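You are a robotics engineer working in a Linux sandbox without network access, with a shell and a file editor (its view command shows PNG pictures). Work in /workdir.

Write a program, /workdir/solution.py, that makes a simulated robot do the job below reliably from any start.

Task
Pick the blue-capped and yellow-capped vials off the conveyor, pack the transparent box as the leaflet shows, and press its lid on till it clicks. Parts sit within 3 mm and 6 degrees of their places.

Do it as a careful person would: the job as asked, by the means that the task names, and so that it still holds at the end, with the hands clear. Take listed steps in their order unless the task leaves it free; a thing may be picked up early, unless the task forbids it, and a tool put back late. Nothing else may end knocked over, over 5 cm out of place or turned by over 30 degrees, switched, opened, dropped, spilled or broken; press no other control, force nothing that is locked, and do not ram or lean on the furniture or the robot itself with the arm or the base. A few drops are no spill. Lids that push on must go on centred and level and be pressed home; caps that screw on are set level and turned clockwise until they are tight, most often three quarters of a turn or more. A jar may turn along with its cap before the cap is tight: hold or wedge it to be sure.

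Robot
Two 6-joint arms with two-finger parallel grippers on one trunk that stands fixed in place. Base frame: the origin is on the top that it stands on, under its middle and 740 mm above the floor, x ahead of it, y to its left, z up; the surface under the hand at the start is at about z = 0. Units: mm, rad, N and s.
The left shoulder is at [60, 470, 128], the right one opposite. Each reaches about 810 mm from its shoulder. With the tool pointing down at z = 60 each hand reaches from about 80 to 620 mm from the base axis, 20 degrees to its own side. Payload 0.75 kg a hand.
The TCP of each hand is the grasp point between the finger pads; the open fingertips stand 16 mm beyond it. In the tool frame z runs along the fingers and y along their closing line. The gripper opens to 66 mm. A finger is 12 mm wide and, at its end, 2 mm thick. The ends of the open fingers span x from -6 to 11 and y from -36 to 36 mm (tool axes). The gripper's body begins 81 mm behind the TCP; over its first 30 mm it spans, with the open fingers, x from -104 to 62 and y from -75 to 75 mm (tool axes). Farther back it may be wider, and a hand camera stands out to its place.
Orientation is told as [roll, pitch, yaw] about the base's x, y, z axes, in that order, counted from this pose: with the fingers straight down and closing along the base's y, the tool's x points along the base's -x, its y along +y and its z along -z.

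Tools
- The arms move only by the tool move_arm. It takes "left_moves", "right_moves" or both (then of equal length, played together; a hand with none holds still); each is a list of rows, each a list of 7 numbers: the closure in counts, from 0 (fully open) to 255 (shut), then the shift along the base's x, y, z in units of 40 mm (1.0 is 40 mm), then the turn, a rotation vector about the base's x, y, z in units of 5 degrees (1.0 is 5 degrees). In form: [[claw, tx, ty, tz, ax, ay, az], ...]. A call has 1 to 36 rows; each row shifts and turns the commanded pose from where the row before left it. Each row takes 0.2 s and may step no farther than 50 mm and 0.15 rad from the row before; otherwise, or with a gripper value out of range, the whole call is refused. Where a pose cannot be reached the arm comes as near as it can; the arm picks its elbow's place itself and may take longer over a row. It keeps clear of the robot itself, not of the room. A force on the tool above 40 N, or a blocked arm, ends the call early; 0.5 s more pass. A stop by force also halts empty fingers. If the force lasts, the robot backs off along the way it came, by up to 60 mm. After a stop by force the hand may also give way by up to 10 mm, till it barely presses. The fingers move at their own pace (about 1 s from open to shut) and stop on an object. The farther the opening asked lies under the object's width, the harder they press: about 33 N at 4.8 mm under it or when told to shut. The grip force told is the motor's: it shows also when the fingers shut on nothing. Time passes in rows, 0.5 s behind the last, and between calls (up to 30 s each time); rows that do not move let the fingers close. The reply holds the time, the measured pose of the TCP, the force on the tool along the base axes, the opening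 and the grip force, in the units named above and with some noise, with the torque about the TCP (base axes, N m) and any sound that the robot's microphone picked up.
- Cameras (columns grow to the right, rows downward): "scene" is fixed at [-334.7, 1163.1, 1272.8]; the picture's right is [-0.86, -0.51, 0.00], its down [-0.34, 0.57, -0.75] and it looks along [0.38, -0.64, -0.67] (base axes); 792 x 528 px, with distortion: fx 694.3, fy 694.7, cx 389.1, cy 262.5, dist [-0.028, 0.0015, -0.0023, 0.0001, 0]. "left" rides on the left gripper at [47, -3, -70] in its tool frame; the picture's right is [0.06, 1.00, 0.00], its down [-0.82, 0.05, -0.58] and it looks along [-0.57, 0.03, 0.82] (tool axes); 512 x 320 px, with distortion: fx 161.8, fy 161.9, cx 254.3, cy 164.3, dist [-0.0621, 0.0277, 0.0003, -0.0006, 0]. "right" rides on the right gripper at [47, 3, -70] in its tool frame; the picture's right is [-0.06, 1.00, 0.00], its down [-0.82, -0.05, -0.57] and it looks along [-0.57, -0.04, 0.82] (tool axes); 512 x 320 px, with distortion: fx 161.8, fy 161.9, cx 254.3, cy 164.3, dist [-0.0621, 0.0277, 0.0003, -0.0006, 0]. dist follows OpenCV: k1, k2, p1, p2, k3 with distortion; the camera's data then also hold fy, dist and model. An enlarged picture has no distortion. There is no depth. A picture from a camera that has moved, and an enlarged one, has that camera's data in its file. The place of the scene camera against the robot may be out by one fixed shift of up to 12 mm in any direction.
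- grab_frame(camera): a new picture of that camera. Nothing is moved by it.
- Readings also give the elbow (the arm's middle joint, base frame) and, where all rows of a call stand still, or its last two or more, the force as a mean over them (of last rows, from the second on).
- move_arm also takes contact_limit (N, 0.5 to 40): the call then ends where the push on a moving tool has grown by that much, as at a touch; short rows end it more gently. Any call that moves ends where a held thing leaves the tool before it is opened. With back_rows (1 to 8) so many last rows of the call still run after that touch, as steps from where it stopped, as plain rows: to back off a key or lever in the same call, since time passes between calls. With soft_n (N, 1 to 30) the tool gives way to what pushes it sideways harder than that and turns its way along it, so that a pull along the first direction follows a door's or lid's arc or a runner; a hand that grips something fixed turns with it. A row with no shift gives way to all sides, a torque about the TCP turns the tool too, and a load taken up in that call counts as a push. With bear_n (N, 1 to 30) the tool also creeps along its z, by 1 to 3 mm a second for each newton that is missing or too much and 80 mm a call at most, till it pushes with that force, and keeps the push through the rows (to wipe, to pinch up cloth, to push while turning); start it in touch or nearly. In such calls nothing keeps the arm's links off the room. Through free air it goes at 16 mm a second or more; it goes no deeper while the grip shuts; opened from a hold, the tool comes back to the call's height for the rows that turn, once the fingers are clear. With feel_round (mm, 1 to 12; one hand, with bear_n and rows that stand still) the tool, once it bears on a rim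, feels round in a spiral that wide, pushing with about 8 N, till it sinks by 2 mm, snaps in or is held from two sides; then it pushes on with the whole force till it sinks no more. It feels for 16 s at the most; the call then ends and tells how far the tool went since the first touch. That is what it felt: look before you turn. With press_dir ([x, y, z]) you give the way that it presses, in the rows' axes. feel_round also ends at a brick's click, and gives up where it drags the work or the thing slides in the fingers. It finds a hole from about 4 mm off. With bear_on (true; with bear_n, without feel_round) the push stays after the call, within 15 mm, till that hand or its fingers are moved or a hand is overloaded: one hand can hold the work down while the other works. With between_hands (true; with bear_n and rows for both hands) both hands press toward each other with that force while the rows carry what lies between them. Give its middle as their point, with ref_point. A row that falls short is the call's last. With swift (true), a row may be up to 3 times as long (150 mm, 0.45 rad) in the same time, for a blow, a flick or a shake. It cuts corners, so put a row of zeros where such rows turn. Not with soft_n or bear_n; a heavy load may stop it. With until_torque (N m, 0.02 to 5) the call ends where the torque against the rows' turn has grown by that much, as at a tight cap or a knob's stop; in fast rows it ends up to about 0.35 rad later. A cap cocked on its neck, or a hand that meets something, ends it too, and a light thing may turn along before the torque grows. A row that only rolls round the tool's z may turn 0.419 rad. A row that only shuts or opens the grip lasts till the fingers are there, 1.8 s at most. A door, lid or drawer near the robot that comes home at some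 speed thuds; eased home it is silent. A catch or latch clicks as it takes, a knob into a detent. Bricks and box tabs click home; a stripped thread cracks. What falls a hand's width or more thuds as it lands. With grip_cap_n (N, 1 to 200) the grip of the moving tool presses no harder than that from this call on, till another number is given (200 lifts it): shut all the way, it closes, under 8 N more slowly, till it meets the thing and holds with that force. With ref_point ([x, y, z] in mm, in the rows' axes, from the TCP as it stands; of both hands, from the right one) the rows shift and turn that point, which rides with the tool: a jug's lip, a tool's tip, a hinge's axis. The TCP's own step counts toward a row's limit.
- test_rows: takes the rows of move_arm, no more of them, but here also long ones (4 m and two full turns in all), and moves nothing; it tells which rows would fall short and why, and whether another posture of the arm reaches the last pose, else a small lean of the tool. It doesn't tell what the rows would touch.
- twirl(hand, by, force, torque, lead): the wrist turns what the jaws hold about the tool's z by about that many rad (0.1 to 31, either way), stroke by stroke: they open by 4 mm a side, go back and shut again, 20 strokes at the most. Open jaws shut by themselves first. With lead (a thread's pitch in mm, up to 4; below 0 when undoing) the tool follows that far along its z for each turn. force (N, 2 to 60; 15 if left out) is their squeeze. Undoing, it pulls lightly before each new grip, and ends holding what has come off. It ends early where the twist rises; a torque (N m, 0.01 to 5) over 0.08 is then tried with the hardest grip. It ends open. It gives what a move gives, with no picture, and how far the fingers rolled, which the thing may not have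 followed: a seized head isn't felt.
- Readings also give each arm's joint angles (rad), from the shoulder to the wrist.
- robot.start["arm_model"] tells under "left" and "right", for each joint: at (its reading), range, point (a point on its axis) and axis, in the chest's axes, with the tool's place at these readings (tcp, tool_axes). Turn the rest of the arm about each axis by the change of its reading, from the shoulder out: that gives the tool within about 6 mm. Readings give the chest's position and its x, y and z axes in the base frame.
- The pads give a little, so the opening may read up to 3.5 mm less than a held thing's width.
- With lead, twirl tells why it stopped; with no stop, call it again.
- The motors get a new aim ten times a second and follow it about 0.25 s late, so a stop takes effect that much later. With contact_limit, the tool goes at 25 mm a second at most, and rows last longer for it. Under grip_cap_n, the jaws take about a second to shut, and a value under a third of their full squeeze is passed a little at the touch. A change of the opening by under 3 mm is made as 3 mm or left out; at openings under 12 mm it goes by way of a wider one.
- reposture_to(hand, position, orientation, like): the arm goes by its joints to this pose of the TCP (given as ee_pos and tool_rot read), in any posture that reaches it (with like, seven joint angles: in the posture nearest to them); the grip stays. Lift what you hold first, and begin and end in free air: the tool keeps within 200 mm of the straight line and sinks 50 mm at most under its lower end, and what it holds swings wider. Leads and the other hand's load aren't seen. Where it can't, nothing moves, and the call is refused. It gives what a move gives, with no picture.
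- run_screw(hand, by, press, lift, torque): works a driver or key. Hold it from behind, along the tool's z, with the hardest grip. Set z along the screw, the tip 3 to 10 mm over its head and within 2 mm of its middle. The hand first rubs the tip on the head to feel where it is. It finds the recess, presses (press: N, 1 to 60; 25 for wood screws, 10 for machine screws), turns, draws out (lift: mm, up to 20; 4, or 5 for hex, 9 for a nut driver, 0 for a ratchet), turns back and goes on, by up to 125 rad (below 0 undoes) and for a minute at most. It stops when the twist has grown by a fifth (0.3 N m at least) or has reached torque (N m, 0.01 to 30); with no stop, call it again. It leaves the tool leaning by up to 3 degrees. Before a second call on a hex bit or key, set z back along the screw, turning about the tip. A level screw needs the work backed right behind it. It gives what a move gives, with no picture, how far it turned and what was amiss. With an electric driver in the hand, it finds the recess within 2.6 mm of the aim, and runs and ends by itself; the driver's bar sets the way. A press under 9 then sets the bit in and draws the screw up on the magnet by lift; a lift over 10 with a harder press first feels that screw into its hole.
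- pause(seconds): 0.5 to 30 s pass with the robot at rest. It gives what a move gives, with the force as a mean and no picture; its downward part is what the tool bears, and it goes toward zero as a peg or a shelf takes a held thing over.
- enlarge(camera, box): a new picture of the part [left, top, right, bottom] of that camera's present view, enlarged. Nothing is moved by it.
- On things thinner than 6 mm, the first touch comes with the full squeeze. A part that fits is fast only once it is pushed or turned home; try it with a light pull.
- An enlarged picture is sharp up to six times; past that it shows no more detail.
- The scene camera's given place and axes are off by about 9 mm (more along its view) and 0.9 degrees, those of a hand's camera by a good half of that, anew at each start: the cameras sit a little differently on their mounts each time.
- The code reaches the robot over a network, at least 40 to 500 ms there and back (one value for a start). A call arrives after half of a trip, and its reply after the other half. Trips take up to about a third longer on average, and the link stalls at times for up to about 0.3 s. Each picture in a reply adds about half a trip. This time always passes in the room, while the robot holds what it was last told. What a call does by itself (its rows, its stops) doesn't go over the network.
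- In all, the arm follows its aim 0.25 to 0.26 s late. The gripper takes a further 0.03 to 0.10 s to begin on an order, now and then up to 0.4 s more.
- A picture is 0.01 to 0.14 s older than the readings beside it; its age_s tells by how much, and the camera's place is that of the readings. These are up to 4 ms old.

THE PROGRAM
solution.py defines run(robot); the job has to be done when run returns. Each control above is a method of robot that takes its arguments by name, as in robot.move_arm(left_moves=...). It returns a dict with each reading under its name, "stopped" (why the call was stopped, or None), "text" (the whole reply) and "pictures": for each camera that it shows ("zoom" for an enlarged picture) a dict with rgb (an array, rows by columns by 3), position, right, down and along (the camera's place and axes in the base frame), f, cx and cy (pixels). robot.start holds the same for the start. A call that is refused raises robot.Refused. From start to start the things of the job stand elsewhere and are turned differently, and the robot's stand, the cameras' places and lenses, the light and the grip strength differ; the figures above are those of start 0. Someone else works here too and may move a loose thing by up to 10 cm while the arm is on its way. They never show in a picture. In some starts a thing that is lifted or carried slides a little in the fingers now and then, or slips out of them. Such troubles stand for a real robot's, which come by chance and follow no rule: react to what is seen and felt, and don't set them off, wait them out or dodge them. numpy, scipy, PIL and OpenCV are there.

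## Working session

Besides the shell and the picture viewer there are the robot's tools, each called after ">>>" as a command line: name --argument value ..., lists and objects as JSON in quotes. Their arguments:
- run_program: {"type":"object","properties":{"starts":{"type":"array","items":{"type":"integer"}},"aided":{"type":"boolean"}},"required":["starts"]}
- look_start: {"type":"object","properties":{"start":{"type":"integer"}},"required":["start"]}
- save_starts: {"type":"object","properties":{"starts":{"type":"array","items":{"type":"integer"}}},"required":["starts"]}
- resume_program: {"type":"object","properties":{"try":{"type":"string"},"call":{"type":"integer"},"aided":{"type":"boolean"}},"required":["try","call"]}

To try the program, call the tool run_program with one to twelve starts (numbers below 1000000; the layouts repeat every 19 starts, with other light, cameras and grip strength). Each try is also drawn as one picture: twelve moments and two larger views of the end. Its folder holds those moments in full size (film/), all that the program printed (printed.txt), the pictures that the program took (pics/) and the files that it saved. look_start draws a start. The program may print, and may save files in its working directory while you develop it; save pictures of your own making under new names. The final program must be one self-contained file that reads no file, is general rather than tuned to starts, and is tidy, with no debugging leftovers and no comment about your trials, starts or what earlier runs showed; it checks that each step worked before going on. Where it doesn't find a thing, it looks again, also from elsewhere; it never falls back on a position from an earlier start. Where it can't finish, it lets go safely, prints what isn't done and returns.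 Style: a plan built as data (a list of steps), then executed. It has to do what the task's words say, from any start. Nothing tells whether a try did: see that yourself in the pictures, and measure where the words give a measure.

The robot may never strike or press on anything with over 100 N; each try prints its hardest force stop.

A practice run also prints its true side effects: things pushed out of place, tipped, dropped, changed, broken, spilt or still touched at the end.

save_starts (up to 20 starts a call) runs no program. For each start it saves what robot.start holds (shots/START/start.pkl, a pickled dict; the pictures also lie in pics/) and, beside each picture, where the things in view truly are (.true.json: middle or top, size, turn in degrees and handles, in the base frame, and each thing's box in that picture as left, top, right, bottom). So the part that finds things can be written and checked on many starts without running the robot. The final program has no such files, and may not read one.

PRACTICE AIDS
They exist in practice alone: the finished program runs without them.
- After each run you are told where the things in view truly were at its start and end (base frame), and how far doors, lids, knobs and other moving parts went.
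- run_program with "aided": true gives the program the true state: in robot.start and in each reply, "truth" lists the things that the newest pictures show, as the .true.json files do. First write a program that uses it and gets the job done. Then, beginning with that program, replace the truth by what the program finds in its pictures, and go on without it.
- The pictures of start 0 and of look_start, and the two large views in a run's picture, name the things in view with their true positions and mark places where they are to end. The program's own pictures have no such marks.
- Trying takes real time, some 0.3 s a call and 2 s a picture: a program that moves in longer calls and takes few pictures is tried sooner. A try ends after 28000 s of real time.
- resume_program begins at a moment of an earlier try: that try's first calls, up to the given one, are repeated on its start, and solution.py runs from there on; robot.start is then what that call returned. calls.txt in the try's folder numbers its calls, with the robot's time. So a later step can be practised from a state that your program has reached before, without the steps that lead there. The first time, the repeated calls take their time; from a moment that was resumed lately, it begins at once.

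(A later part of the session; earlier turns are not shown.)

>>> run_program --starts '[554,553,534,333,349,520,567,388,522,525,541,575]'

```text
start 554: the program ran to its end; ended at 844 s after 460 calls; force stops 0; side effects: none; picture: runs/040_start554/film.png
truly, at the start (base frame, mm): vial insert middle [214.0, 239.0, 19.0], turned 165.0 degrees; blue-capped sample vial middle [430.0, 346.0, 74.0], turned -91.0 degrees; blue-capped sample vial middle [426.0, 276.0, 74.0], turned -102.0 degrees; yellow-capped solvent vial middle [425.0, 215.0, 74.0], turned -135.0 degrees; blue-capped sample vial middle [432.0, 152.0, 74.0], turned -117.0 degrees; blue-capped sample vial middle [435.0, 95.0, 74.0], turned -50.0 degrees; yellow-capped solvent vial middle [429.0, 33.0, 74.0], turned -91.0 degrees; blue-capped sample vial middle [434.0, -146.0, 74.0], turned -117.0 degrees; yellow-capped solvent vial middle [434.0, -227.0, 74.0], turned 66.0 degrees; blue-capped sample vial middle [438.0, -371.0, 74.0], turned -166.0 degrees; blue-capped sample vial middle [427.0, -325.0, 74.0], turned -108.0 degrees; yellow-capped solvent vial middle [421.0, -443.0, 74.0], turned -67.0 degrees; desiccant canister middle [543.0, -113.0, 16.0], turned -82.0 degrees; transparent lid middle [260.0, -489.0, 16.0], turned 63.0 degrees; large transparent box middle [275.0, -25.0, 31.0], turned -90.0 degrees; red-capped sample vial middle [434.0, -84.0, 74.0], turned -134.0 degrees
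truly, at the end (base frame, mm): vial insert middle [275.0, -23.0, 23.0], turned 90.0 degrees; blue-capped sample vial middle [233.0, 64.0, 31.0], turned -78.0 degrees; blue-capped sample vial middle [233.0, 23.0, 31.0], turned -88.0 degrees; yellow-capped solvent vial middle [274.0, 22.0, 31.0], turned -166.0 degrees; blue-capped sample vial middle [315.0, 64.0, 31.0], turned -148.0 degrees; blue-capped sample vial middle [316.0, 23.0, 31.0], turned -35.0 degrees; yellow-capped solvent vial middle [275.0, 63.0, 31.0], turned -137.0 degrees; blue-capped sample vial middle [316.0, -67.0, 31.0], turned -119.0 degrees; blue-capped sample vial middle [233.0, -109.0, 31.0], turned -74.0 degrees; yellow-capped solvent vial middle [274.0, -68.0, 31.0], turned 95.0 degrees; blue-capped sample vial middle [233.0, -68.0, 31.0], turned -167.0 degrees; blue-capped sample vial middle [315.0, -109.0, 31.0], turned -49.0 degrees; yellow-capped solvent vial middle [274.0, -109.0, 31.0], turned 6.0 degrees; desiccant canister middle [275.0, -22.0, 38.0], turned -22.0 degrees; transparent lid middle [275.0, -24.0, 72.0], turned 90.0 degrees; red-capped sample vial middle [434.0, -84.0, 74.0], turned -134.0 degrees
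real 889 s, cpu 86 s, calls 460, pictures 141

start 553: the program ran to its end; ended at 753 s after 452 calls; force stops 0; side effects: none; picture: runs/040_start553/film.png
truly, at the start (base frame, mm): vial insert middle [168.0, 186.0, 19.0], turned 114.0 degrees; blue-capped sample vial middle [421.0, 290.0, 74.0], turned 39.0 degrees; blue-capped sample vial middle [426.0, 176.0, 74.0], turned -102.0 degrees; yellow-capped solvent vial middle [425.0, 115.0, 74.0], turned -135.0 degrees; blue-capped sample vial middle [435.0, 65.0, 74.0], turned -12.0 degrees; blue-capped sample vial middle [435.0, -5.0, 74.0], turned -50.0 degrees; yellow-capped solvent vial middle [432.0, -84.0, 74.0], turned 125.0 degrees; blue-capped sample vial middle [435.0, -135.0, 74.0], turned -86.0 degrees; blue-capped sample vial middle [434.0, -246.0, 74.0], turned -117.0 degrees; yellow-capped solvent vial middle [434.0, -307.0, 74.0], turned -138.0 degrees; blue-capped sample vial middle [430.0, -375.0, 74.0], turned -101.0 degrees; blue-capped sample vial middle [420.0, -474.0, 74.0], turned 30.0 degrees; yellow-capped solvent vial middle [424.0, -517.0, 74.0], turned 10.0 degrees; desiccant canister middle [485.0, -415.0, 16.0], turned -62.0 degrees; transparent lid middle [254.0, -430.0, 16.0], turned -28.0 degrees; large transparent box middle [275.0, -125.0, 31.0], turned -90.0 degrees
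truly, at the end (base frame, mm): vial insert middle [274.0, -125.0, 23.0], turned 90.0 degrees; blue-capped sample vial middle [316.0, -40.0, 31.0], turned -5.0 degrees; blue-capped sample vial middle [232.0, -38.0, 31.0], turned -146.0 degrees; yellow-capped solvent vial middle [273.0, -39.0, 31.0], turned -180.0 degrees; blue-capped sample vial middle [233.0, -81.0, 31.0], turned -71.0 degrees; blue-capped sample vial middle [314.0, -81.0, 31.0], turned -65.0 degrees; yellow-capped solvent vial middle [274.0, -81.0, 31.0], turned 140.0 degrees; blue-capped sample vial middle [232.0, -212.0, 31.0], turned -131.0 degrees; blue-capped sample vial middle [232.0, -171.0, 31.0], turned -147.0 degrees; yellow-capped solvent vial middle [272.0, -211.0, 31.0], turned -78.0 degrees; blue-capped sample vial middle [313.0, -212.0, 31.0], turned -40.0 degrees; blue-capped sample vial middle [314.0, -170.0, 31.0], turned 60.0 degrees; yellow-capped solvent vial middle [272.0, -171.0, 31.0], turned 54.0 degrees; desiccant canister middle [274.0, -125.0, 38.0], turned -2.0 degrees; transparent lid middle [275.0, -125.0, 72.0], turned 90.0 degrees; red-capped sample vial middle [434.0, -184.0, 74.0], turned -134.0 degrees
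real 826 s, cpu 90 s, calls 452, pictures 141

start 534: the program ran to its end; ended at 917 s after 518 calls; force stops 0; side effects: none; picture: runs/040_start534/film.png
truly, at the start (base frame, mm): vial insert middle [168.0, 186.0, 19.0], turned 114.0 degrees; blue-capped sample vial middle [421.0, 290.0, 74.0], turned 39.0 degrees; blue-capped sample vial middle [426.0, 176.0, 74.0], turned -102.0 degrees; yellow-capped solvent vial middle [425.0, 115.0, 74.0], turned -135.0 degrees; blue-capped sample vial middle [435.0, 65.0, 74.0], turned -12.0 degrees; blue-capped sample vial middle [435.0, -5.0, 74.0], turned -50.0 degrees; yellow-capped solvent vial middle [432.0, -84.0, 74.0], turned 125.0 degrees; blue-capped sample vial middle [435.0, -135.0, 74.0], turned -86.0 degrees; blue-capped sample vial middle [434.0, -246.0, 74.0], turned -117.0 degrees; yellow-capped solvent vial middle [434.0, -307.0, 74.0], turned -138.0 degrees; blue-capped sample vial middle [430.0, -375.0, 74.0], turned -101.0 degrees; blue-capped sample vial middle [420.0, -474.0, 74.0], turned 30.0 degrees; yellow-capped solvent vial middle [424.0, -517.0, 74.0], turned 10.0 degrees; desiccant canister middle [485.0, -415.0, 16.0], turned -62.0 degrees; transparent lid middle [254.0, -430.0, 16.0], turned -28.0 degrees; red-capped sample vial middle [434.0, -184.0, 74.0], turned -134.0 degrees
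truly, at the end (base frame, mm): vial insert middle [273.0, -125.0, 23.0], turned 90.0 degrees; blue-capped sample vial middle [315.0, -40.0, 31.0], turned -20.0 degrees; blue-capped sample vial middle [232.0, -40.0, 31.0], turned -147.0 degrees; yellow-capped solvent vial middle [272.0, -39.0, 31.0], turned -180.0 degrees; blue-capped sample vial middle [231.0, -80.0, 31.0], turned -71.0 degrees; blue-capped sample vial middle [313.0, -80.0, 31.0], turned -80.0 degrees; yellow-capped solvent vial middle [272.0, -81.0, 31.0], turned 141.0 degrees; blue-capped sample vial middle [231.0, -170.0, 31.0], turned -131.0 degrees; blue-capped sample vial middle [232.0, -212.0, 31.0], turned -146.0 degrees; yellow-capped solvent vial middle [272.0, -212.0, 31.0], turned -93.0 degrees; blue-capped sample vial middle [313.0, -212.0, 31.0], turned -41.0 degrees; blue-capped sample vial middle [313.0, -171.0, 31.0], turned 60.0 degrees; yellow-capped solvent vial middle [273.0, -170.0, 31.0], turned 55.0 degrees; desiccant canister middle [274.0, -126.0, 38.0], turned -1.0 degrees; transparent lid middle [274.0, -124.0, 72.0], turned 90.0 degrees; red-capped sample vial middle [434.0, -184.0, 74.0], turned -134.0 degrees
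press the lid on till it clicks: the lid does not click
real 970 s, cpu 99 s, calls 518, pictures 157

start 333: the program ran to its end; ended at 866 s after 468 calls; force stops 0; side effects: none; picture: runs/040_start333/film.png
truly, at the start (base frame, mm): vial insert middle [130.0, 285.0, 19.0], turned 149.0 degrees; blue-capped sample vial middle [322.0, 323.0, 74.0], turned 51.0 degrees; blue-capped sample vial middle [336.0, 374.0, 74.0], turned -55.0 degrees; yellow-capped solvent vial middle [325.0, 215.0, 74.0], turned -135.0 degrees; blue-capped sample vial middle [332.0, 152.0, 74.0], turned -117.0 degrees; blue-capped sample vial middle [335.0, 95.0, 74.0], turned -50.0 degrees; yellow-capped solvent vial middle [329.0, 33.0, 74.0], turned -91.0 degrees; blue-capped sample vial middle [328.0, -15.0, 74.0], turned -98.0 degrees; blue-capped sample vial middle [334.0, -146.0, 74.0], turned -117.0 degrees; yellow-capped solvent vial middle [334.0, -207.0, 74.0], turned -138.0 degrees; blue-capped sample vial middle [324.0, -254.0, 74.0], turned 2.0 degrees; blue-capped sample vial middle [330.0, -456.0, 74.0], turned -53.0 degrees; yellow-capped solvent vial middle [328.0, -387.0, 74.0], turned -125.0 degrees; desiccant canister middle [264.0, -179.0, 16.0], turned -143.0 degrees; transparent lid middle [92.0, -272.0, 16.0], turned -166.0 degrees; red-capped sample vial middle [334.0, -84.0, 74.0], turned -134.0 degrees
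truly, at the end (base frame, mm): vial insert middle [174.0, -24.0, 23.0], turned 89.0 degrees; blue-capped sample vial middle [215.0, 63.0, 31.0], turned -10.0 degrees; blue-capped sample vial middle [133.0, 21.0, 31.0], turned -56.0 degrees; yellow-capped solvent vial middle [175.0, 63.0, 31.0], turned 178.0 degrees; blue-capped sample vial middle [214.0, 21.0, 31.0], turned -88.0 degrees; blue-capped sample vial middle [134.0, 63.0, 31.0], turned -81.0 degrees; yellow-capped solvent vial middle [175.0, 21.0, 31.0], turned -107.0 degrees; blue-capped sample vial middle [133.0, -110.0, 31.0], turned -144.0 degrees; blue-capped sample vial middle [213.0, -111.0, 31.0], turned -87.0 degrees; yellow-capped solvent vial middle [173.0, -70.0, 31.0], turned -109.0 degrees; blue-capped sample vial middle [132.0, -68.0, 31.0], turned -29.0 degrees; blue-capped sample vial middle [214.0, -69.0, 31.0], turned -54.0 degrees; yellow-capped solvent vial middle [172.0, -111.0, 31.0], turned -51.0 degrees; desiccant canister middle [174.0, -25.0, 38.0], turned -114.0 degrees; transparent lid middle [174.0, -25.0, 72.0], turned -90.0 degrees; red-capped sample vial middle [334.0, -84.0, 74.0], turned -134.0 degrees
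real 907 s, cpu 97 s, calls 468, pictures 139

start 349: the program ran to its end; ended at 1095 s after 492 calls; force stops 0; side effects: none; picture: runs/040_start349/film.png
truly, at the start (base frame, mm): vial insert middle [161.0, 274.0, 19.0], turned -144.0 degrees; blue-capped sample vial middle [335.0, 366.0, 74.0], turned 0.0 degrees; blue-capped sample vial middle [339.0, 291.0, 74.0], turned 116.0 degrees; yellow-capped solvent vial middle [325.0, 215.0, 74.0], turned -135.0 degrees; blue-capped sample vial middle [332.0, 152.0, 74.0], turned -117.0 degrees; blue-capped sample vial middle [335.0, 95.0, 74.0], turned -50.0 degrees; yellow-capped solvent vial middle [329.0, 33.0, 74.0], turned -91.0 degrees; blue-capped sample vial middle [328.0, -31.0, 74.0], turned -94.0 degrees; blue-capped sample vial middle [334.0, -146.0, 74.0], turned -117.0 degrees; yellow-capped solvent vial middle [334.0, -207.0, 74.0], turned -138.0 degrees; blue-capped sample vial middle [325.0, -266.0, 74.0], turned -90.0 degrees; blue-capped sample vial middle [327.0, -325.0, 74.0], turned -108.0 degrees; yellow-capped solvent vial middle [328.0, -387.0, 74.0], turned -125.0 degrees; desiccant canister middle [414.0, -354.0, 16.0], turned 123.0 degrees; transparent lid middle [205.0, -272.0, 16.0], turned 9.0 degrees; red-capped sample vial middle [334.0, -84.0, 74.0], turned -134.0 degrees
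truly, at the end (base frame, mm): vial insert middle [177.0, -24.0, 23.0], turned -90.0 degrees; blue-capped sample vial middle [136.0, 63.0, 31.0], turned -91.0 degrees; blue-capped sample vial middle [218.0, 63.0, 31.0], turned 71.0 degrees; yellow-capped solvent vial middle [177.0, 63.0, 31.0], turned 177.0 degrees; blue-capped sample vial middle [135.0, 22.0, 31.0], turned -87.0 degrees; blue-capped sample vial middle [218.0, 21.0, 31.0], turned -21.0 degrees; yellow-capped solvent vial middle [177.0, 22.0, 31.0], turned -106.0 degrees; blue-capped sample vial middle [135.0, -109.0, 31.0], turned -140.0 degrees; blue-capped sample vial middle [217.0, -110.0, 31.0], turned -75.0 degrees; yellow-capped solvent vial middle [176.0, -69.0, 31.0], turned -113.0 degrees; blue-capped sample vial middle [135.0, -69.0, 31.0], turned -123.0 degrees; blue-capped sample vial middle [217.0, -68.0, 31.0], turned -124.0 degrees; yellow-capped solvent vial middle [175.0, -110.0, 31.0], turned -66.0 degrees; desiccant canister middle [177.0, -24.0, 38.0], turned -178.0 degrees; transparent lid middle [176.0, -24.0, 72.0], turned 90.0 degrees; red-capped sample vial middle [334.0, -84.0, 74.0], turned -134.0 degrees
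put the insert into the box: the insert is no longer where it was
put the insert into the box: the fingers do not get down round the insert
real 1049 s, cpu 102 s, calls 492, pictures 155

start 520: the program ran to its end; ended at 881 s after 482 calls; force stops 0; side effects: none; picture: runs/040_start520/film.png
truly, at the start (base frame, mm): vial insert middle [161.0, 274.0, 19.0], turned -144.0 degrees; blue-capped sample vial middle [335.0, 366.0, 74.0], turned 0.0 degrees; blue-capped sample vial middle [339.0, 291.0, 74.0], turned 116.0 degrees; yellow-capped solvent vial middle [325.0, 215.0, 74.0], turned -135.0 degrees; blue-capped sample vial middle [332.0, 152.0, 74.0], turned -117.0 degrees; blue-capped sample vial middle [335.0, 95.0, 74.0], turned -50.0 degrees; yellow-capped solvent vial middle [329.0, 33.0, 74.0], turned -91.0 degrees; blue-capped sample vial middle [328.0, -31.0, 74.0], turned -94.0 degrees; blue-capped sample vial middle [334.0, -146.0, 74.0], turned -117.0 degrees; yellow-capped solvent vial middle [334.0, -207.0, 74.0], turned -138.0 degrees; blue-capped sample vial middle [325.0, -266.0, 74.0], turned -90.0 degrees; blue-capped sample vial middle [327.0, -325.0, 74.0], turned -108.0 degrees; yellow-capped solvent vial middle [328.0, -387.0, 74.0], turned -125.0 degrees; desiccant canister middle [414.0, -354.0, 16.0], turned 123.0 degrees; transparent lid middle [205.0, -272.0, 16.0], turned 9.0 degrees; red-capped sample vial middle [334.0, -84.0, 74.0], turned -134.0 degrees
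truly, at the end (base frame, mm): vial insert middle [173.0, -26.0, 23.0], turned -90.0 degrees; blue-capped sample vial middle [132.0, 19.0, 31.0], turned -2.0 degrees; blue-capped sample vial middle [214.0, 59.0, 31.0], turned 55.0 degrees; yellow-capped solvent vial middle [174.0, 59.0, 31.0], turned 179.0 degrees; blue-capped sample vial middle [214.0, 18.0, 31.0], turned -87.0 degrees; blue-capped sample vial middle [133.0, 61.0, 31.0], turned -81.0 degrees; yellow-capped solvent vial middle [172.0, 19.0, 31.0], turned -107.0 degrees; blue-capped sample vial middle [131.0, -113.0, 31.0], turned -48.0 degrees; blue-capped sample vial middle [213.0, -71.0, 31.0], turned -133.0 degrees; yellow-capped solvent vial middle [172.0, -71.0, 31.0], turned -109.0 degrees; blue-capped sample vial middle [132.0, -71.0, 31.0], turned -106.0 degrees; blue-capped sample vial middle [213.0, -113.0, 31.0], turned -49.0 degrees; yellow-capped solvent vial middle [172.0, -113.0, 31.0], turned -51.0 degrees; desiccant canister middle [173.0, -26.0, 38.0], turned -178.0 degrees; transparent lid middle [174.0, -25.0, 72.0], turned 90.0 degrees; red-capped sample vial middle [334.0, -84.0, 74.0], turned -134.0 degrees
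real 932 s, cpu 109 s, calls 482, pictures 156

start 567: the program ran to its end; ended at 745 s after 450 calls; force stops 0; side effects: none; picture: runs/040_start567/film.png
truly, at the start (base frame, mm): vial insert middle [292.0, 389.0, 19.0], turned 84.0 degrees; blue-capped sample vial middle [438.0, 463.0, 74.0], turned -98.0 degrees; blue-capped sample vial middle [426.0, 376.0, 74.0], turned -102.0 degrees; yellow-capped solvent vial middle [426.0, 315.0, 74.0], turned -135.0 degrees; blue-capped sample vial middle [424.0, 269.0, 74.0], turned -137.0 degrees; blue-capped sample vial middle [435.0, 195.0, 74.0], turned -50.0 degrees; yellow-capped solvent vial middle [429.0, 133.0, 74.0], turned -91.0 degrees; blue-capped sample vial middle [426.0, 74.0, 74.0], turned -84.0 degrees; blue-capped sample vial middle [434.0, -46.0, 74.0], turned -117.0 degrees; yellow-capped solvent vial middle [434.0, -107.0, 74.0], turned -138.0 degrees; blue-capped sample vial middle [430.0, -347.0, 74.0], turned 45.0 degrees; blue-capped sample vial middle [440.0, -235.0, 74.0], turned -176.0 degrees; yellow-capped solvent vial middle [428.0, -287.0, 74.0], turned -125.0 degrees; desiccant canister middle [271.0, -94.0, 16.0], turned -74.0 degrees; transparent lid middle [171.0, -246.0, 16.0], turned 149.0 degrees; red-capped sample vial middle [434.0, 16.0, 74.0], turned -134.0 degrees
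truly, at the end (base frame, mm): vial insert middle [273.0, 74.0, 23.0], turned 90.0 degrees; blue-capped sample vial middle [231.0, 119.0, 31.0], turned -116.0 degrees; blue-capped sample vial middle [313.0, 119.0, 31.0], turned -112.0 degrees; yellow-capped solvent vial middle [272.0, 120.0, 31.0], turned -166.0 degrees; blue-capped sample vial middle [313.0, 160.0, 31.0], turned 164.0 degrees; blue-capped sample vial middle [314.0, 28.0, 31.0], turned -50.0 degrees; yellow-capped solvent vial middle [272.0, 160.0, 31.0], turned -136.0 degrees; blue-capped sample vial middle [231.0, 161.0, 31.0], turned -125.0 degrees; blue-capped sample vial middle [314.0, -12.0, 31.0], turned -177.0 degrees; yellow-capped solvent vial middle [272.0, 30.0, 31.0], turned -123.0 degrees; blue-capped sample vial middle [231.0, -13.0, 31.0], turned 29.0 degrees; blue-capped sample vial middle [232.0, 28.0, 31.0], turned 164.0 degrees; yellow-capped solvent vial middle [272.0, -13.0, 31.0], turned -55.0 degrees; desiccant canister middle [274.0, 74.0, 38.0], turned -59.0 degrees; transparent lid middle [274.0, 75.0, 72.0], turned 90.0 degrees
real 786 s, cpu 85 s, calls 450, pictures 136

start 388: the program ran to its end; ended at 807 s after 445 calls; force stops 0; side effects: none; picture: runs/040_start388/film.png
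truly, at the start (base frame, mm): vial insert middle [159.0, 291.0, 19.0], turned 29.0 degrees; blue-capped sample vial middle [385.0, 456.0, 74.0], turned 102.0 degrees; blue-capped sample vial middle [371.0, 352.0, 74.0], turned -156.0 degrees; yellow-capped solvent vial middle [390.0, 266.0, 74.0], turned 79.0 degrees; blue-capped sample vial middle [380.0, 407.0, 74.0], turned -15.0 degrees; blue-capped sample vial middle [385.0, 145.0, 74.0], turned -50.0 degrees; yellow-capped solvent vial middle [379.0, 83.0, 74.0], turned -91.0 degrees; blue-capped sample vial middle [376.0, 24.0, 74.0], turned -84.0 degrees; blue-capped sample vial middle [384.0, -96.0, 74.0], turned -117.0 degrees; yellow-capped solvent vial middle [389.0, -141.0, 74.0], turned 9.0 degrees; blue-capped sample vial middle [375.0, -203.0, 74.0], turned -88.0 degrees; blue-capped sample vial middle [377.0, -275.0, 74.0], turned -108.0 degrees; yellow-capped solvent vial middle [382.0, -395.0, 74.0], turned -83.0 degrees; desiccant canister middle [115.0, -69.0, 16.0], turned -60.0 degrees; transparent lid middle [106.0, -274.0, 16.0], turned -25.0 degrees; red-capped sample vial middle [384.0, -34.0, 74.0], turned -134.0 degrees
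truly, at the end (base frame, mm): vial insert middle [224.0, 26.0, 23.0], turned 90.0 degrees; blue-capped sample vial middle [182.0, 71.0, 31.0], turned 102.0 degrees; blue-capped sample vial middle [182.0, -18.0, 31.0], turned -157.0 degrees; yellow-capped solvent vial middle [223.0, 72.0, 31.0], turned 48.0 degrees; blue-capped sample vial middle [264.0, 71.0, 31.0], turned -16.0 degrees; blue-capped sample vial middle [183.0, 113.0, 31.0], turned -96.0 degrees; yellow-capped solvent vial middle [224.0, 113.0, 31.0], turned -136.0 degrees; blue-capped sample vial middle [265.0, 111.0, 31.0], turned -70.0 degrees; blue-capped sample vial middle [264.0, -61.0, 31.0], turned -87.0 degrees; yellow-capped solvent vial middle [224.0, -61.0, 31.0], turned 54.0 degrees; blue-capped sample vial middle [183.0, -60.0, 31.0], turned -134.0 degrees; blue-capped sample vial middle [265.0, -20.0, 31.0], turned -107.0 degrees; yellow-capped solvent vial middle [223.0, -20.0, 31.0], turned -23.0 degrees; desiccant canister middle [223.0, 25.0, 38.0], turned -76.0 degrees; transparent lid middle [225.0, 26.0, 72.0], turned -90.0 degrees
real 851 s, cpu 87 s, calls 445, pictures 137

start 522: the program ran to its end; ended at 855 s after 465 calls; force stops 0; side effects: none; picture: runs/040_start522/film.png
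truly, at the start (base frame, mm): vial insert middle [182.0, 309.0, 19.0], turned -15.0 degrees; blue-capped sample vial middle [421.0, 423.0, 74.0], turned -124.0 degrees; blue-capped sample vial middle [435.0, 374.0, 74.0], turned -103.0 degrees; yellow-capped solvent vial middle [426.0, 315.0, 74.0], turned -135.0 degrees; blue-capped sample vial middle [432.0, 252.0, 74.0], turned -117.0 degrees; blue-capped sample vial middle [424.0, 470.0, 74.0], turned 94.0 degrees; yellow-capped solvent vial middle [429.0, 133.0, 74.0], turned -91.0 degrees; blue-capped sample vial middle [426.0, 74.0, 74.0], turned -84.0 degrees; blue-capped sample vial middle [435.0, -96.0, 74.0], turned 16.0 degrees; yellow-capped solvent vial middle [422.0, 178.0, 74.0], turned 35.0 degrees; blue-capped sample vial middle [425.0, -166.0, 74.0], turned -90.0 degrees; blue-capped sample vial middle [427.0, -225.0, 74.0], turned -108.0 degrees; yellow-capped solvent vial middle [429.0, -304.0, 74.0], turned 47.0 degrees; desiccant canister middle [139.0, 92.0, 16.0], turned -102.0 degrees; transparent lid middle [166.0, -270.0, 16.0], turned -55.0 degrees; red-capped sample vial middle [434.0, 16.0, 74.0], turned -134.0 degrees
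truly, at the end (base frame, mm): vial insert middle [273.0, 75.0, 23.0], turned -90.0 degrees; blue-capped sample vial middle [232.0, 162.0, 31.0], turned 161.0 degrees; blue-capped sample vial middle [231.0, 121.0, 31.0], turned -103.0 degrees; yellow-capped solvent vial middle [273.0, 121.0, 31.0], turned -165.0 degrees; blue-capped sample vial middle [314.0, 160.0, 31.0], turned -177.0 degrees; blue-capped sample vial middle [314.0, 121.0, 31.0], turned 64.0 degrees; yellow-capped solvent vial middle [273.0, 161.0, 31.0], turned -140.0 degrees; blue-capped sample vial middle [314.0, 29.0, 31.0], turned -70.0 degrees; blue-capped sample vial middle [231.0, 29.0, 31.0], turned -29.0 degrees; yellow-capped solvent vial middle [272.0, 30.0, 31.0], turned 20.0 degrees; blue-capped sample vial middle [315.0, -11.0, 31.0], turned -60.0 degrees; blue-capped sample vial middle [231.0, -12.0, 31.0], turned -47.0 degrees; yellow-capped solvent vial middle [274.0, -10.0, 31.0], turned 105.0 degrees; desiccant canister middle [273.0, 76.0, 38.0], turned -87.0 degrees; transparent lid middle [275.0, 74.0, 72.0], turned -90.0 degrees
real 908 s, cpu 98 s, calls 465, pictures 142

start 525: the program ran to its end; ended at 789 s after 466 calls; force stops 0; side effects: none; picture: runs/040_start525/film.png
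truly, at the start (base frame, mm): vial insert middle [274.0, 366.0, 19.0], turned -179.0 degrees; blue-capped sample vial middle [440.0, 397.0, 74.0], turned 173.0 degrees; blue-capped sample vial middle [428.0, 511.0, 74.0], turned -13.0 degrees; yellow-capped solvent vial middle [426.0, 315.0, 74.0], turned -135.0 degrees; blue-capped sample vial middle [425.0, 266.0, 74.0], turned 143.0 degrees; blue-capped sample vial middle [424.0, 205.0, 74.0], turned -52.0 degrees; yellow-capped solvent vial middle [429.0, 133.0, 74.0], turned -91.0 degrees; blue-capped sample vial middle [430.0, 90.0, 74.0], turned -82.0 degrees; blue-capped sample vial middle [434.0, -46.0, 74.0], turned -117.0 degrees; yellow-capped solvent vial middle [439.0, -363.0, 74.0], turned -120.0 degrees; blue-capped sample vial middle [429.0, -152.0, 74.0], turned -92.0 degrees; blue-capped sample vial middle [427.0, -225.0, 74.0], turned -108.0 degrees; yellow-capped solvent vial middle [428.0, -287.0, 74.0], turned -125.0 degrees; desiccant canister middle [522.0, -36.0, 16.0], turned 13.0 degrees; transparent lid middle [206.0, -254.0, 16.0], turned -166.0 degrees; red-capped sample vial middle [434.0, 16.0, 74.0], turned -134.0 degrees
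truly, at the end (base frame, mm): vial insert middle [273.0, 74.0, 23.0], turned 90.0 degrees; blue-capped sample vial middle [314.0, 161.0, 31.0], turned 98.0 degrees; blue-capped sample vial middle [231.0, 161.0, 31.0], turned -102.0 degrees; yellow-capped solvent vial middle [272.0, 120.0, 31.0], turned -165.0 degrees; blue-capped sample vial middle [313.0, 119.0, 31.0], turned 172.0 degrees; blue-capped sample vial middle [231.0, 120.0, 31.0], turned -37.0 degrees; yellow-capped solvent vial middle [272.0, 161.0, 31.0], turned -136.0 degrees; blue-capped sample vial middle [313.0, 30.0, 31.0], turned -67.0 degrees; blue-capped sample vial middle [314.0, -12.0, 31.0], turned -177.0 degrees; yellow-capped solvent vial middle [273.0, 29.0, 31.0], turned -75.0 degrees; blue-capped sample vial middle [231.0, 28.0, 31.0], turned -122.0 degrees; blue-capped sample vial middle [232.0, -12.0, 31.0], turned -138.0 degrees; yellow-capped solvent vial middle [273.0, -11.0, 31.0], turned -65.0 degrees; desiccant canister middle [272.0, 75.0, 38.0], turned 58.0 degrees; transparent lid middle [274.0, 75.0, 72.0], turned -90.0 degrees
real 826 s, cpu 89 s, calls 466, pictures 145

start 541: the program ran to its end; ended at 882 s after 463 calls; force stops 0; side effects: none; picture: runs/040_start541/film.png
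truly, at the start (base frame, mm): vial insert middle [182.0, 309.0, 19.0], turned -15.0 degrees; blue-capped sample vial middle [421.0, 423.0, 74.0], turned -124.0 degrees; blue-capped sample vial middle [435.0, 374.0, 74.0], turned -103.0 degrees; yellow-capped solvent vial middle [426.0, 315.0, 74.0], turned -135.0 degrees; blue-capped sample vial middle [432.0, 252.0, 74.0], turned -117.0 degrees; blue-capped sample vial middle [424.0, 470.0, 74.0], turned 94.0 degrees; yellow-capped solvent vial middle [429.0, 133.0, 74.0], turned -91.0 degrees; blue-capped sample vial middle [426.0, 74.0, 74.0], turned -84.0 degrees; blue-capped sample vial middle [435.0, -96.0, 74.0], turned 16.0 degrees; yellow-capped solvent vial middle [422.0, 178.0, 74.0], turned 35.0 degrees; blue-capped sample vial middle [425.0, -166.0, 74.0], turned -90.0 degrees; blue-capped sample vial middle [427.0, -225.0, 74.0], turned -108.0 degrees; desiccant canister middle [139.0, 92.0, 16.0], turned -102.0 degrees; transparent lid middle [166.0, -270.0, 16.0], turned -55.0 degrees; red-capped sample vial middle [434.0, 16.0, 74.0], turned -134.0 degrees; large transparent box middle [275.0, 75.0, 31.0], turned -90.0 degrees
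truly, at the end (base frame, mm): vial insert middle [273.0, 77.0, 23.0], turned -90.0 degrees; blue-capped sample vial middle [231.0, 164.0, 31.0], turned 162.0 degrees; blue-capped sample vial middle [231.0, 123.0, 31.0], turned -87.0 degrees; yellow-capped solvent vial middle [273.0, 123.0, 31.0], turned -164.0 degrees; blue-capped sample vial middle [313.0, 164.0, 31.0], turned -162.0 degrees; blue-capped sample vial middle [314.0, 122.0, 31.0], turned 64.0 degrees; yellow-capped solvent vial middle [273.0, 164.0, 31.0], turned -137.0 degrees; blue-capped sample vial middle [314.0, 32.0, 31.0], turned -70.0 degrees; blue-capped sample vial middle [231.0, 31.0, 31.0], turned -14.0 degrees; yellow-capped solvent vial middle [272.0, 33.0, 31.0], turned 20.0 degrees; blue-capped sample vial middle [313.0, -10.0, 31.0], turned -59.0 degrees; blue-capped sample vial middle [231.0, -10.0, 31.0], turned -47.0 degrees; yellow-capped solvent vial middle [273.0, -9.0, 31.0], turned 90.0 degrees; desiccant canister middle [273.0, 77.0, 38.0], turned -88.0 degrees; transparent lid middle [274.0, 76.0, 72.0], turned -90.0 degrees
real 877 s, cpu 92 s, calls 463, pictures 139

start 575: the program ran to its end; ended at 905 s after 516 calls; force stops 0; side effects: none; picture: runs/040_start575/film.png
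truly, at the start (base frame, mm): vial insert middle [161.0, 272.0, 19.0], turned -50.0 degrees; blue-capped sample vial middle [433.0, 333.0, 74.0], turned -88.0 degrees; blue-capped sample vial middle [426.0, 276.0, 74.0], turned -102.0 degrees; yellow-capped solvent vial middle [426.0, 379.0, 74.0], turned -57.0 degrees; blue-capped sample vial middle [432.0, 152.0, 74.0], turned -117.0 degrees; blue-capped sample vial middle [435.0, 95.0, 74.0], turned -50.0 degrees; yellow-capped solvent vial middle [429.0, 33.0, 74.0], turned -91.0 degrees; blue-capped sample vial middle [426.0, -26.0, 74.0], turned -84.0 degrees; blue-capped sample vial middle [434.0, -146.0, 74.0], turned -117.0 degrees; yellow-capped solvent vial middle [434.0, -207.0, 74.0], turned -138.0 degrees; blue-capped sample vial middle [425.0, -266.0, 74.0], turned -90.0 degrees; blue-capped sample vial middle [430.0, -342.0, 74.0], turned -79.0 degrees; yellow-capped solvent vial middle [428.0, -387.0, 74.0], turned -125.0 degrees; desiccant canister middle [115.0, -60.0, 16.0], turned 31.0 degrees; transparent lid middle [258.0, -425.0, 16.0], turned -97.0 degrees; large transparent box middle [275.0, -25.0, 31.0], turned -90.0 degrees
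truly, at the end (base frame, mm): vial insert middle [273.0, -26.0, 23.0], turned -90.0 degrees; blue-capped sample vial middle [315.0, 61.0, 31.0], turned -164.0 degrees; blue-capped sample vial middle [232.0, 20.0, 31.0], turned -72.0 degrees; yellow-capped solvent vial middle [272.0, 21.0, 31.0], turned -98.0 degrees; blue-capped sample vial middle [232.0, 61.0, 31.0], turned -162.0 degrees; blue-capped sample vial middle [314.0, 19.0, 31.0], turned -36.0 degrees; yellow-capped solvent vial middle [272.0, 61.0, 31.0], turned -137.0 degrees; blue-capped sample vial middle [314.0, -70.0, 31.0], turned -54.0 degrees; blue-capped sample vial middle [232.0, -112.0, 31.0], turned -168.0 degrees; yellow-capped solvent vial middle [274.0, -112.0, 31.0], turned -78.0 degrees; blue-capped sample vial middle [232.0, -70.0, 31.0], turned -108.0 degrees; blue-capped sample vial middle [314.0, -112.0, 31.0], turned -23.0 degrees; yellow-capped solvent vial middle [274.0, -70.0, 31.0], turned -85.0 degrees; desiccant canister middle [274.0, -26.0, 38.0], turned 1.0 degrees; transparent lid middle [274.0, -26.0, 72.0], turned -90.0 degrees; red-capped sample vial middle [434.0, -84.0, 74.0], turned -134.0 degrees
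press the lid on till it clicks: the right arm was stopped in row 9 (right hand): the held thing left the tool
press the lid on till it clicks: the lid does not click
press the lid on till it clicks: the right arm was stopped in row 8 (right hand): the held thing left the tool
real 984 s, cpu 95 s, calls 516, pictures 152
```

```bash
cd /workdir && python st.py 040 q | cut -c1-420
```

```text
== 040_start333
  30 l i c0.5 L5 | (x-1.3 y-0.1 h30.0 s-5 r0.1 0.99) w29.3 1.5 1.1 1.0[z+6] 1.2 1.2 (x-1.6 y-0.2 h30.1 s-2 r-0.7 0.91) <NO 0.9@49> 0.5[z+6] 1.5 3.6[z-3] 0.9 0.7[z+3] <0.6@52> 2.0[z+3] 1.4 1.1 0.9 0.6 0.5 <0.2@-0>
 358 l b c1.7 L10 | (x-0.7 y0.1 h36.6 s-10 r0.1 1.00) w22.5 kept 1.8 H1.2 1.5[z-3] 1.4 1.4 1.0 <1.1@8> 0.6 (x-0.6 y0.0 h36.4 s-10 r0.1 0.70) <0.9@1>
== 040_start349
  30 l i c0.8 L5 | None
      [36] TROUBLE the insert is no longer where it was
      
  40 l i c18.6 L35 |
      [45]    ## ["left hand out of reach, approached as far as the arm can: row 19 (row 19: the arm would meet the robot's body; short by 10.0 mm and 0.0 r
      
      [47]    ## ["left hand out of reach, approached as far as the arm can: row 2 (row 2: the arm would meet the robot's body; short by 7.0 mm and 0.0 rad)
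      
      [48]    ## ["left hand out of reach, approached as far as the arm can: row 2 (row 2: the arm would meet the robot's body; short by 4.0 mm and 0.0 rad)
       3.7[z+43]
      [49]    ## ["left hand out of reach, approached as far as the arm can: row 2 (row 2: the arm would meet the robot's body; short by 4.0 mm and 0.0 rad)
       3.9[z+43]
      [49] TROUBLE the fingers do not get down round the insert
      
 438 r d c1.0 L10 | (x-1.0 y0.1 h31.9 s-10 r0.1 1.00) w17.9 H3.0 0.5 kept 0.6 0.9 <0.9@10> 0.3 <0.5@1>
== 040_start388
== 040_start520
 406 r d c1.0 L10 | 2.2 (x2.2 y0.1 h31.3 s-10 r0.1 1.00) w17.8 H1.8 1.1 H0.4 0.8 1.0 2.1 1.7 (x4.3 y0.9 h39.4 s31 r-1.6 0.59) <NO 1.7@10> (x2.1 y0.0 h31.4 s-10 r-0.0 0.86) H1.2 1.4 H0.5 0.2 0.5 <0.7@13> 0.4 <0.4@1>
== 040_start522
 214 r b c2.5 L15 | 0.8 (x0.5 y0.0 h37.1 s-15 r0.1 1.00) w22.3 (x0.6 y0.0 h37.0 s-15 r0.0 0.76) H0.7 1.7 H0.0 2.5 0.2 5.5[z+8] <NO 5.5@15> (x0.7 y0.0 h36.8 s-16 r-0.1 0.78) H0.6 0.8 H0.3 0.8 0.6 0.6 (x0.6 y0.0 h36.9 s-16 r-0.1 0.55) <0.9@7> 1.7 <1.5@0>
== 040_start525
 431 r l c2.5 L25 | (x-0.2 y0.1 h23.4 s-25 r-0.3 0.96) w13.3 1.0 0.4 0.5[z+7] <NO 0.5@8> 0.7 0.7 1.6 <1.3@3> 2.1 <2.3@2> snap
== 040_start534
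 361 r b c1.5 L15 | (x-0.7 y0.3 h37.0 s-15 r0.0 0.93) w22.4 H5.6 1.9 kept 0.4 0.9 <0.6@8> 0.9 (x-0.2 y0.3 h36.4 s-15 r-0.0 0.74) <1.4@0>
 413 r d c1.6 L5 | 1.5 (x2.1 y0.3 h32.0 s-5 r-0.0 1.00) w18.2 H4.4 0.7 kept 0.8 1.0 0.8 1.5 <1.3@10> 0.5 <0.2@1>
 440 r l c1.5 L10 | (x0.3 y0.1 h22.7 s-10 r0.4 0.96) w13.2 1.3 0.6 1.8 <1.7@4> 2.4 2.9 2.8 2.8 3.0 2.9 <3.1@3>
      [473] TROUBLE the lid does not click
       2.0 1.4
 483 r l c3.9 L15 | (x0.3 y0.1 h21.5 s-15 r-0.0 0.96) w13.2 1.7 1.9[z+3] 0.3 1.1[z+4] <NO 1.1@5> 1.1 0.6 1.3 <1.2@2> <1.0@2> snap
== 040_start541
== 040_start553
== 040_start554
== 040_start567
== 040_start575
 419 r l c2.5 L10 |
      [429]    ## ['stopped in row 9 (right hand): the held thing left the tool; the commanded pose is now the measured one']
      
      [429] TROUBLE the right arm was stopped in row 9 (right hand): the held thing left the tool
      
 432 r l c4.3 L10 | 0.3 (x0.6 y-0.1 h21.7 s-10 r-0.1 0.98) w13.3 0.6 0.9 1.5 1.9 1.4[z+3] <1.9@4> 1.5[z+3] 1.7[z+3] 1.7[z+3] 1.7[z+3] 1.8[z+3] 1.8[z+3] <2.1@3>
      [466] TROUBLE the lid does not click
       2.3 0.5
 476 r l c6.3 L20 |
      [486]    ## ['stopped in row 8 (right hand): the held thing left the tool; the commanded pose is now the measured one']
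      
      [486] TROUBLE the right arm was stopped in row 8 (right hand): the held thing left the tool
      
transfers 186 blocked 5
```

```bash
cd /workdir && awk -F'[][]' '$2>=438' runs/040_start534/log.txt | cut -c1-190 | head -70; echo; awk -F'[][]' '$2>=417' runs/040_start575/log.txt | cut -c1-190 | head -110
```

```text
[438]   measured [ 0.65  0.13  0.33  0.04  0.   -0.  ]
[438] STEP 17 press the lid on till it clicks
[440] found lid [ 247.04 -429.4     0.  ] 152
[440] grasp right lid [ 247.04 -429.4     0.  ] -> [ 266.19 -123.34   56.  ] cost 1.5 lean 10 z 31.4
[446]   measured [-1.96  1.4   0.67  0.11  0.18  0.02]
[450]   drawn to [ 245.08 -388.      0.67] 132 [-6.6 -5.  -0.7]
[452]   load at pinch x,y 0.33 0.13 height 22.7 swing -10.5 roll 0.4 share 0.96 n 44 w 13.2
[452]   picked width 13.2 held [ 4.45 -0.02 22.27]
[456]   load at pinch x,y 0.17 0.09 height 22.8 swing -10.4 roll 0.4 share 0.87 n 40 w 13.2
[456]   holder kept
[457]     nudge miss [ 0.03 -1.33 -0.14  0.09 -0.3   0.19] z 73.7 F [ 0.9 -0.4  3.2]
[458]   load at pinch x,y 0.10 0.12 height 23.0 swing -10.6 roll 0.5 share 0.89 n 41 w 13.2
[458]   holder kept
[459]     nudge miss [-0.52  0.2   0.74  0.07  0.12 -0.17] z 69.6 F [-0.6  0.4  2.8]
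[460]     nudge miss [ 0.65  1.67  2.37  0.52  0.02 -0.27] z 60.2 F [-1.2  0.4  6.4]
[461]   load at pinch x,y 0.20 0.09 height 22.8 swing -9.9 roll 0.5 share 0.91 n 42 w 13.2
[461]   sinks True off [ 0.77  1.51  3.5   1.16 -0.09 -0.29]
[462]     nudge miss [ 0.98  2.16  2.42  0.8  -0.21 -0.34] z 59.8 F [-4.8 -9.5  4.6]
[463]     nudge miss [ 1.15  2.64  2.37  0.65 -0.09 -0.25] z 59.7 F [-3.8 -6.9  8.3]
[464]     nudge miss [ 0.9   2.65  2.36  0.64 -0.07 -0.24] z 59.7 F [ 1.6  2.9 16.7]
[465]     nudge miss [ 0.92  2.65  2.36  0.65 -0.07 -0.18] z 59.7 F [ 3.2  2.4 17.4]
[466]     nudge miss [ 0.92  2.83  2.34  0.75 -0.05 -0.22] z 59.7 F [ 2.5  3.1 17.9]
[467]     nudge miss [ 0.87  2.75  2.31  0.76 -0.06 -0.23] z 59.7 F [ 2.6  3.2 18. ]
[468]   load at pinch x,y 0.28 0.19 height 22.7 swing -9.3 roll 0.5 share 0.87 n 40 w 13.2
[468]   sinks True off [ 1.06  2.89  3.13  1.46 -0.16 -0.31]
[469]   bear 12 [0.1, -0.2, 0.7] [1.9, 0.5, 15.2]
[470]   bear 19 [1.1, 0.0, 0.1] [0.0, 0.3, 17.8]
[471]   bear 24 [0.8, -0.2, 0.1] [-2.7, -4.8, 25.4]
[472]   bear 29 [1.0, -0.7, -0.2] [-3.2, -5.3, 32.1]
[473]   bear 2 [0.6, -0.2, -1.0] [-0.7, -2.1, 2.5]
[473] TROUBLE the lid does not click
[477]   load at pinch x,y 0.49 0.18 height 22.3 swing -9.6 roll 0.5 share 0.98 n 46 w 13.2
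[478]     nudge miss [-1.76 -0.9   0.82  0.13  0.32  0.2 ] z 1.5 F [-0.4 -0.6  3.9]
[479]     nudge miss [1.38 0.04 1.03 0.08 0.22 0.18] z 1.7 F [-6.1 -3.7  1.1]
[481] STEP 17 press the lid on till it clicks
[483] found lid [ 246.96 -387.51    0.  ] 132
[483] grasp right lid [ 246.96 -387.51    0.  ] -> [ 266.19 -123.34   56.  ] cost 3.9 lean 15 z 31.9
[489]   measured [-0.73  0.13  0.7   0.22  0.15 -0.07]
[493]   drawn to [ 246.23 -387.38    0.7 ] 122 [-4.5 -5.4 -0.2]
[495]   load at pinch x,y 0.33 0.08 height 21.5 swing -15.3 roll -0.0 share 0.96 n 45 w 13.2
[495]   picked width 13.2 held [ 5.99  0.1  20.72]
[498]   load at pinch x,y 0.23 -0.03 height 21.7 swing -15.2 roll -0.0 share 0.91 n 42 w 13.2
[498]   holder kept
[499]     nudge miss [-0.44 -1.63 -1.23 -0.13 -0.26 -0.21] z 72.4 F [1.7 0.1 3.4]
[500]   load at pinch x,y 0.20 -0.08 height 21.7 swing -15.2 roll -0.0 share 0.87 n 40 w 13.2
[500]   holder kept
[501]     nudge miss [ 1.34  1.33  3.18  0.39 -0.15 -0.34] z 71.8 F [-4.5 -6.3 -0.3]
[502]     nudge miss [-0.13 -0.3  -1.71  0.06  0.05  0.06] z 65.5 F [0.7 0.  3.1]
[503]     nudge miss [-0.95  0.57  3.55 -0.02  0.03  0.15] z 61.2 F [-1.9 -5.7  6.8]
[503]   sinks False off [-0.95  0.57  4.55 -0.02  0.03  0.15]
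[507]   load at pinch x,y 0.20 -0.12 height 21.7 swing -15.0 roll 0.0 share 0.87 n 40 w 13.2
[507]   holder kept
[508]     nudge miss [ 0.54  0.96  1.62  0.16 -0.24  0.27] z 75.3 F [ 1.3 -1.2  2.9]
[509]   load at pinch x,y 0.26 -0.18 height 21.7 swing -15.0 roll 0.0 share 0.93 n 43 w 13.2
[509]   holder kept
[510]     nudge miss [-0.57 -0.01 -1.51 -0.01  0.11  0.03] z 67.1 F [-1.1 -2.5  1.5]
[511]     nudge miss [ 0.19 -1.3   0.8  -0.11 -0.15  0.  ] z 58.5 F [ 1.3 -0.5  3.3]
[512]   load at pinch x,y 0.17 -0.21 height 21.8 swing -15.0 roll -0.0 share 0.89 n 41 w 13.2
[512]   sinks True off [ 0.44 -1.07  2.06 -0.04 -0.2  -0.13]
[513]   load at pinch x,y 0.10 -0.17 height 21.8 swing -15.0 roll 0.0 share 0.87 n 40 w 13.2
[513]   sinks True off [ 0.3  -1.    1.97 -0.04 -0.22 -0.11]
[514]   bear 12 [0.3, -0.8, -0.3] [-1.9, -4.0, 9.5]
[514]    ## ['heard: snap']
[515]   bear 2 [0.0, -0.5, -0.9] [-0.9, -1.3, 10.0]
[517] STEP 18 take the hands clear

[417]   measured [ 0.39  0.22 -0.57  0.04  0.01 -0.  ]
[417] STEP 17 press the lid on till it clicks
[419] found lid [ 262.6  -427.43    0.  ] 83
[419] grasp right lid [ 262.6  -427.43    0.  ] -> [278.14 -26.12  56.  ] cost 2.5 lean 10 z 31.4
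[425]   measured [-0.69  0.79  0.69 -0.36 -0.1   0.06]
[428]   drawn to [ 261.91 -426.64    0.69] 83 [ 2.9 -1.2 11.2]
[429]    ## ['stopped in row 9 (right hand): the held thing left the tool; the commanded pose is now the measured one']
[429]   ! pick the right arm was stopped in row 9 (right hand): the held thing left the tool
[429] TROUBLE the right arm was stopped in row 9 (right hand): the held thing left the tool
[430] STEP 17 press the lid on till it clicks
[432] found lid [ 265.31 -426.95    0.  ] 84
[432] grasp right lid [ 265.31 -426.95    0.  ] -> [278.14 -26.12  56.  ] cost 4.3 lean 10 z 31.4
[438]   measured [ 0.56  0.64  0.89  0.23 -0.28 -0.14]
[440]     nudge miss [-0.08 -0.32 -0.09 -0.05 -0.26 -0.39] z 22.9 F [-8.2 -1.8 -0.7]
[442]   drawn to [ 265.87 -426.31    0.89] 84 [-6.5 -1.8 -0.8]
[444]   load at pinch x,y 0.60 -0.15 height 21.7 swing -10.4 roll -0.1 share 0.98 n 47 w 13.3
[444]   picked width 13.3 held [ 4.51 -0.11 21.3 ]
[447]   load at pinch x,y 0.60 0.04 height 21.8 swing -10.4 roll 0.1 share 0.94 n 46 w 13.3
[447]   holder kept
[448]     nudge miss [-0.34 -0.46  0.17  0.16  0.2  -0.16] z 73.9 F [-0.1  2.1  4.1]
[449]   load at pinch x,y 0.47 0.10 height 21.9 swing -10.4 roll 0.3 share 0.92 n 45 w 13.3
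[449]   holder kept
[450]     nudge miss [-0.27 -0.85  0.8  -0.02  0.07 -0.27] z 69.5 F [1.1 2.4 3.6]
[451]     nudge miss [-0.4  -1.41 -0.85 -0.37  0.2   0.01] z 66.4 F [-1.1 -2.2  1.4]
[452]     nudge miss [ 1.51  1.16 -0.1   0.2  -0.32  0.29] z 65.6 F [ 0.  -1.3  0.9]
[453]     nudge miss [ 0.1   1.44  3.36  0.42 -0.26  0.13] z 61.1 F [2.8 2.5 6.8]
[454]   load at pinch x,y 0.53 0.10 height 21.9 swing -10.0 roll 0.4 share 0.94 n 45 w 13.3
[454]   sinks True off [-0.08  1.89  4.45  0.9  -0.29  0.19]
[455]     nudge miss [ 0.14  1.51  3.41  0.62 -0.28  0.16] z 60.6 F [-4.5 -7.7  2.6]
[456]     nudge miss [ 0.08  1.65  2.77  0.4  -0.12  0.17] z 60.0 F [ -7.1 -12.2   3.6]
[457]     nudge miss [ 0.21  1.64  2.85  0.34 -0.12  0.1 ] z 60.1 F [ 2.5  4.7 14.1]
[458]     nudge miss [ 0.24  1.71  2.72  0.37 -0.14  0.1 ] z 59.9 F [-3.3 -5.5 12.3]
[459]     nudge miss [ 0.35  1.77  2.73  0.37 -0.17  0.1 ] z 60.0 F [ 1.   2.3 18.2]
[460]     nudge miss [ 0.35  1.78  2.77  0.4  -0.21  0.05] z 60.0 F [ 0.9  1.7 18.3]
[461]   load at pinch x,y 0.56 0.12 height 21.9 swing -9.1 roll 0.5 share 0.92 n 44 w 13.3
[461]   sinks True off [ 0.47  2.08  3.3   1.36 -0.31  0.08]
[462]   bear 12 [0.5, 0.4, 0.6] [2.0, 5.2, 15.0]
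[463]   bear 19 [-1.2, -0.4, -0.8] [1.3, 1.8, 20.5]
[464]   bear 24 [0.9, -0.8, 0.5] [1.6, 2.0, 30.0]
[465]   bear 29 [-0.2, 0.5, -1.1] [2.1, 2.7, 32.1]
[466]   bear 2 [-0.7, -0.3, -0.9] [-3.2, -5.7, 5.0]
[466] TROUBLE the lid does not click
[470]   load at pinch x,y 0.68 0.02 height 21.6 swing -10.1 roll 0.4 share 0.90 n 44 w 13.3
[471]     nudge miss [-1.63 -1.62  0.94 -0.13  0.13 -0.3 ] z 1.8 F [0.7 0.7 4.6]
[472]     nudge miss [ 0.45  0.2  -0.12  0.13 -0.04 -0.5 ] z 0.8 F [-7.6 -1.4  1.8]
[474] STEP 17 press the lid on till it clicks
[476] found lid [ 266.68 -425.33    0.  ] 84
[476] grasp right lid [ 266.68 -425.33    0.  ] -> [278.14 -26.12  56.  ] cost 6.3 lean 20 z 32.3
[482]   measured [ 0.39 -0.47  0.51 -0.29 -0.19  0.03]
[485]   drawn to [ 267.07 -425.8     0.51] 84 [ 1.3 -1.3 10.7]
[486]    ## ['stopped in row 8 (right hand): the held thing left the tool; the commanded pose is now the measured one']
[486]   ! pick the right arm was stopped in row 8 (right hand): the held thing left the tool
[486] TROUBLE the right arm was stopped in row 8 (right hand): the held thing left the tool
[487] STEP 17 press the lid on till it clicks
[489] found lid [ 261.51 -426.33    0.  ] 84
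[489] grasp right lid [ 261.51 -426.33    0.  ] -> [278.14 -26.12  56.  ] cost 8.0 lean 25 z 32.5
[495]   measured [ 0.82  0.49  0.79  0.27 -0.35 -0.14]
[498]   drawn to [ 262.33 -425.84    0.79] 84 [ 1.3  2.8 10.2]
[500]   load at pinch x,y -0.36 -0.09 height 23.1 swing -25.3 roll 0.1 share 0.92 n 44 w 13.3
[500]   picked width 13.3 held [ 9.53 -0.15 20.88]
[503]   load at pinch x,y -0.63 0.29 height 33.8 swing -25.5 roll 0.4 share 0.91 n 49 w 13.3
[503]   holder kept
[504]     nudge miss [-0.35 -0.2  -0.84 -0.09  0.09  0.23] z 73.5 F [-6.2 -9.2 -1.9]
[505]   load at pinch x,y -0.70 0.29 height 33.8 swing -25.5 roll 0.4 share 0.94 n 51 w 13.3
[505]   holder kept
[506]     nudge miss [ 1.08  0.46  2.24  0.14 -0.25 -0.28] z 71.6 F [2.1 1.  4.5]
[507]     nudge miss [-0.4   0.11 -0.85  0.2   0.07 -0.09] z 67.0 F [1.1 2.1 4.2]
[508]     nudge miss [ 0.41 -0.42  0.6   0.08 -0.08  0.05] z 58.9 F [0.6 2.3 4.4]
[509]   load at pinch x,y -0.87 0.26 height 34.1 swing -25.7 roll 0.4 share 0.91 n 50 w 13.3
[509]   sinks True off [ 0.1  -0.26  1.34 -0.05 -0.02  0.13]
[510]   load at pinch x,y -0.95 0.24 height 34.1 swing -25.8 roll 0.4 share 0.91 n 51 w 13.3
[510]   sinks True off [ 0.11 -0.23  1.22 -0.12 -0.01  0.09]
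[511]   bear 12 [-1.0, -0.6, -0.7] [-0.6, -2.8, 15.4]
[512]   bear 19 [-0.4, -0.1, 0.3] [-0.6, -5.3, 23.2]
[512]    ## ['heard: snap']
[513]   bear 2 [-0.2, -0.9, -0.8] [-2.2, -3.5, 8.0]
[515] STEP 18 take the hands clear
```

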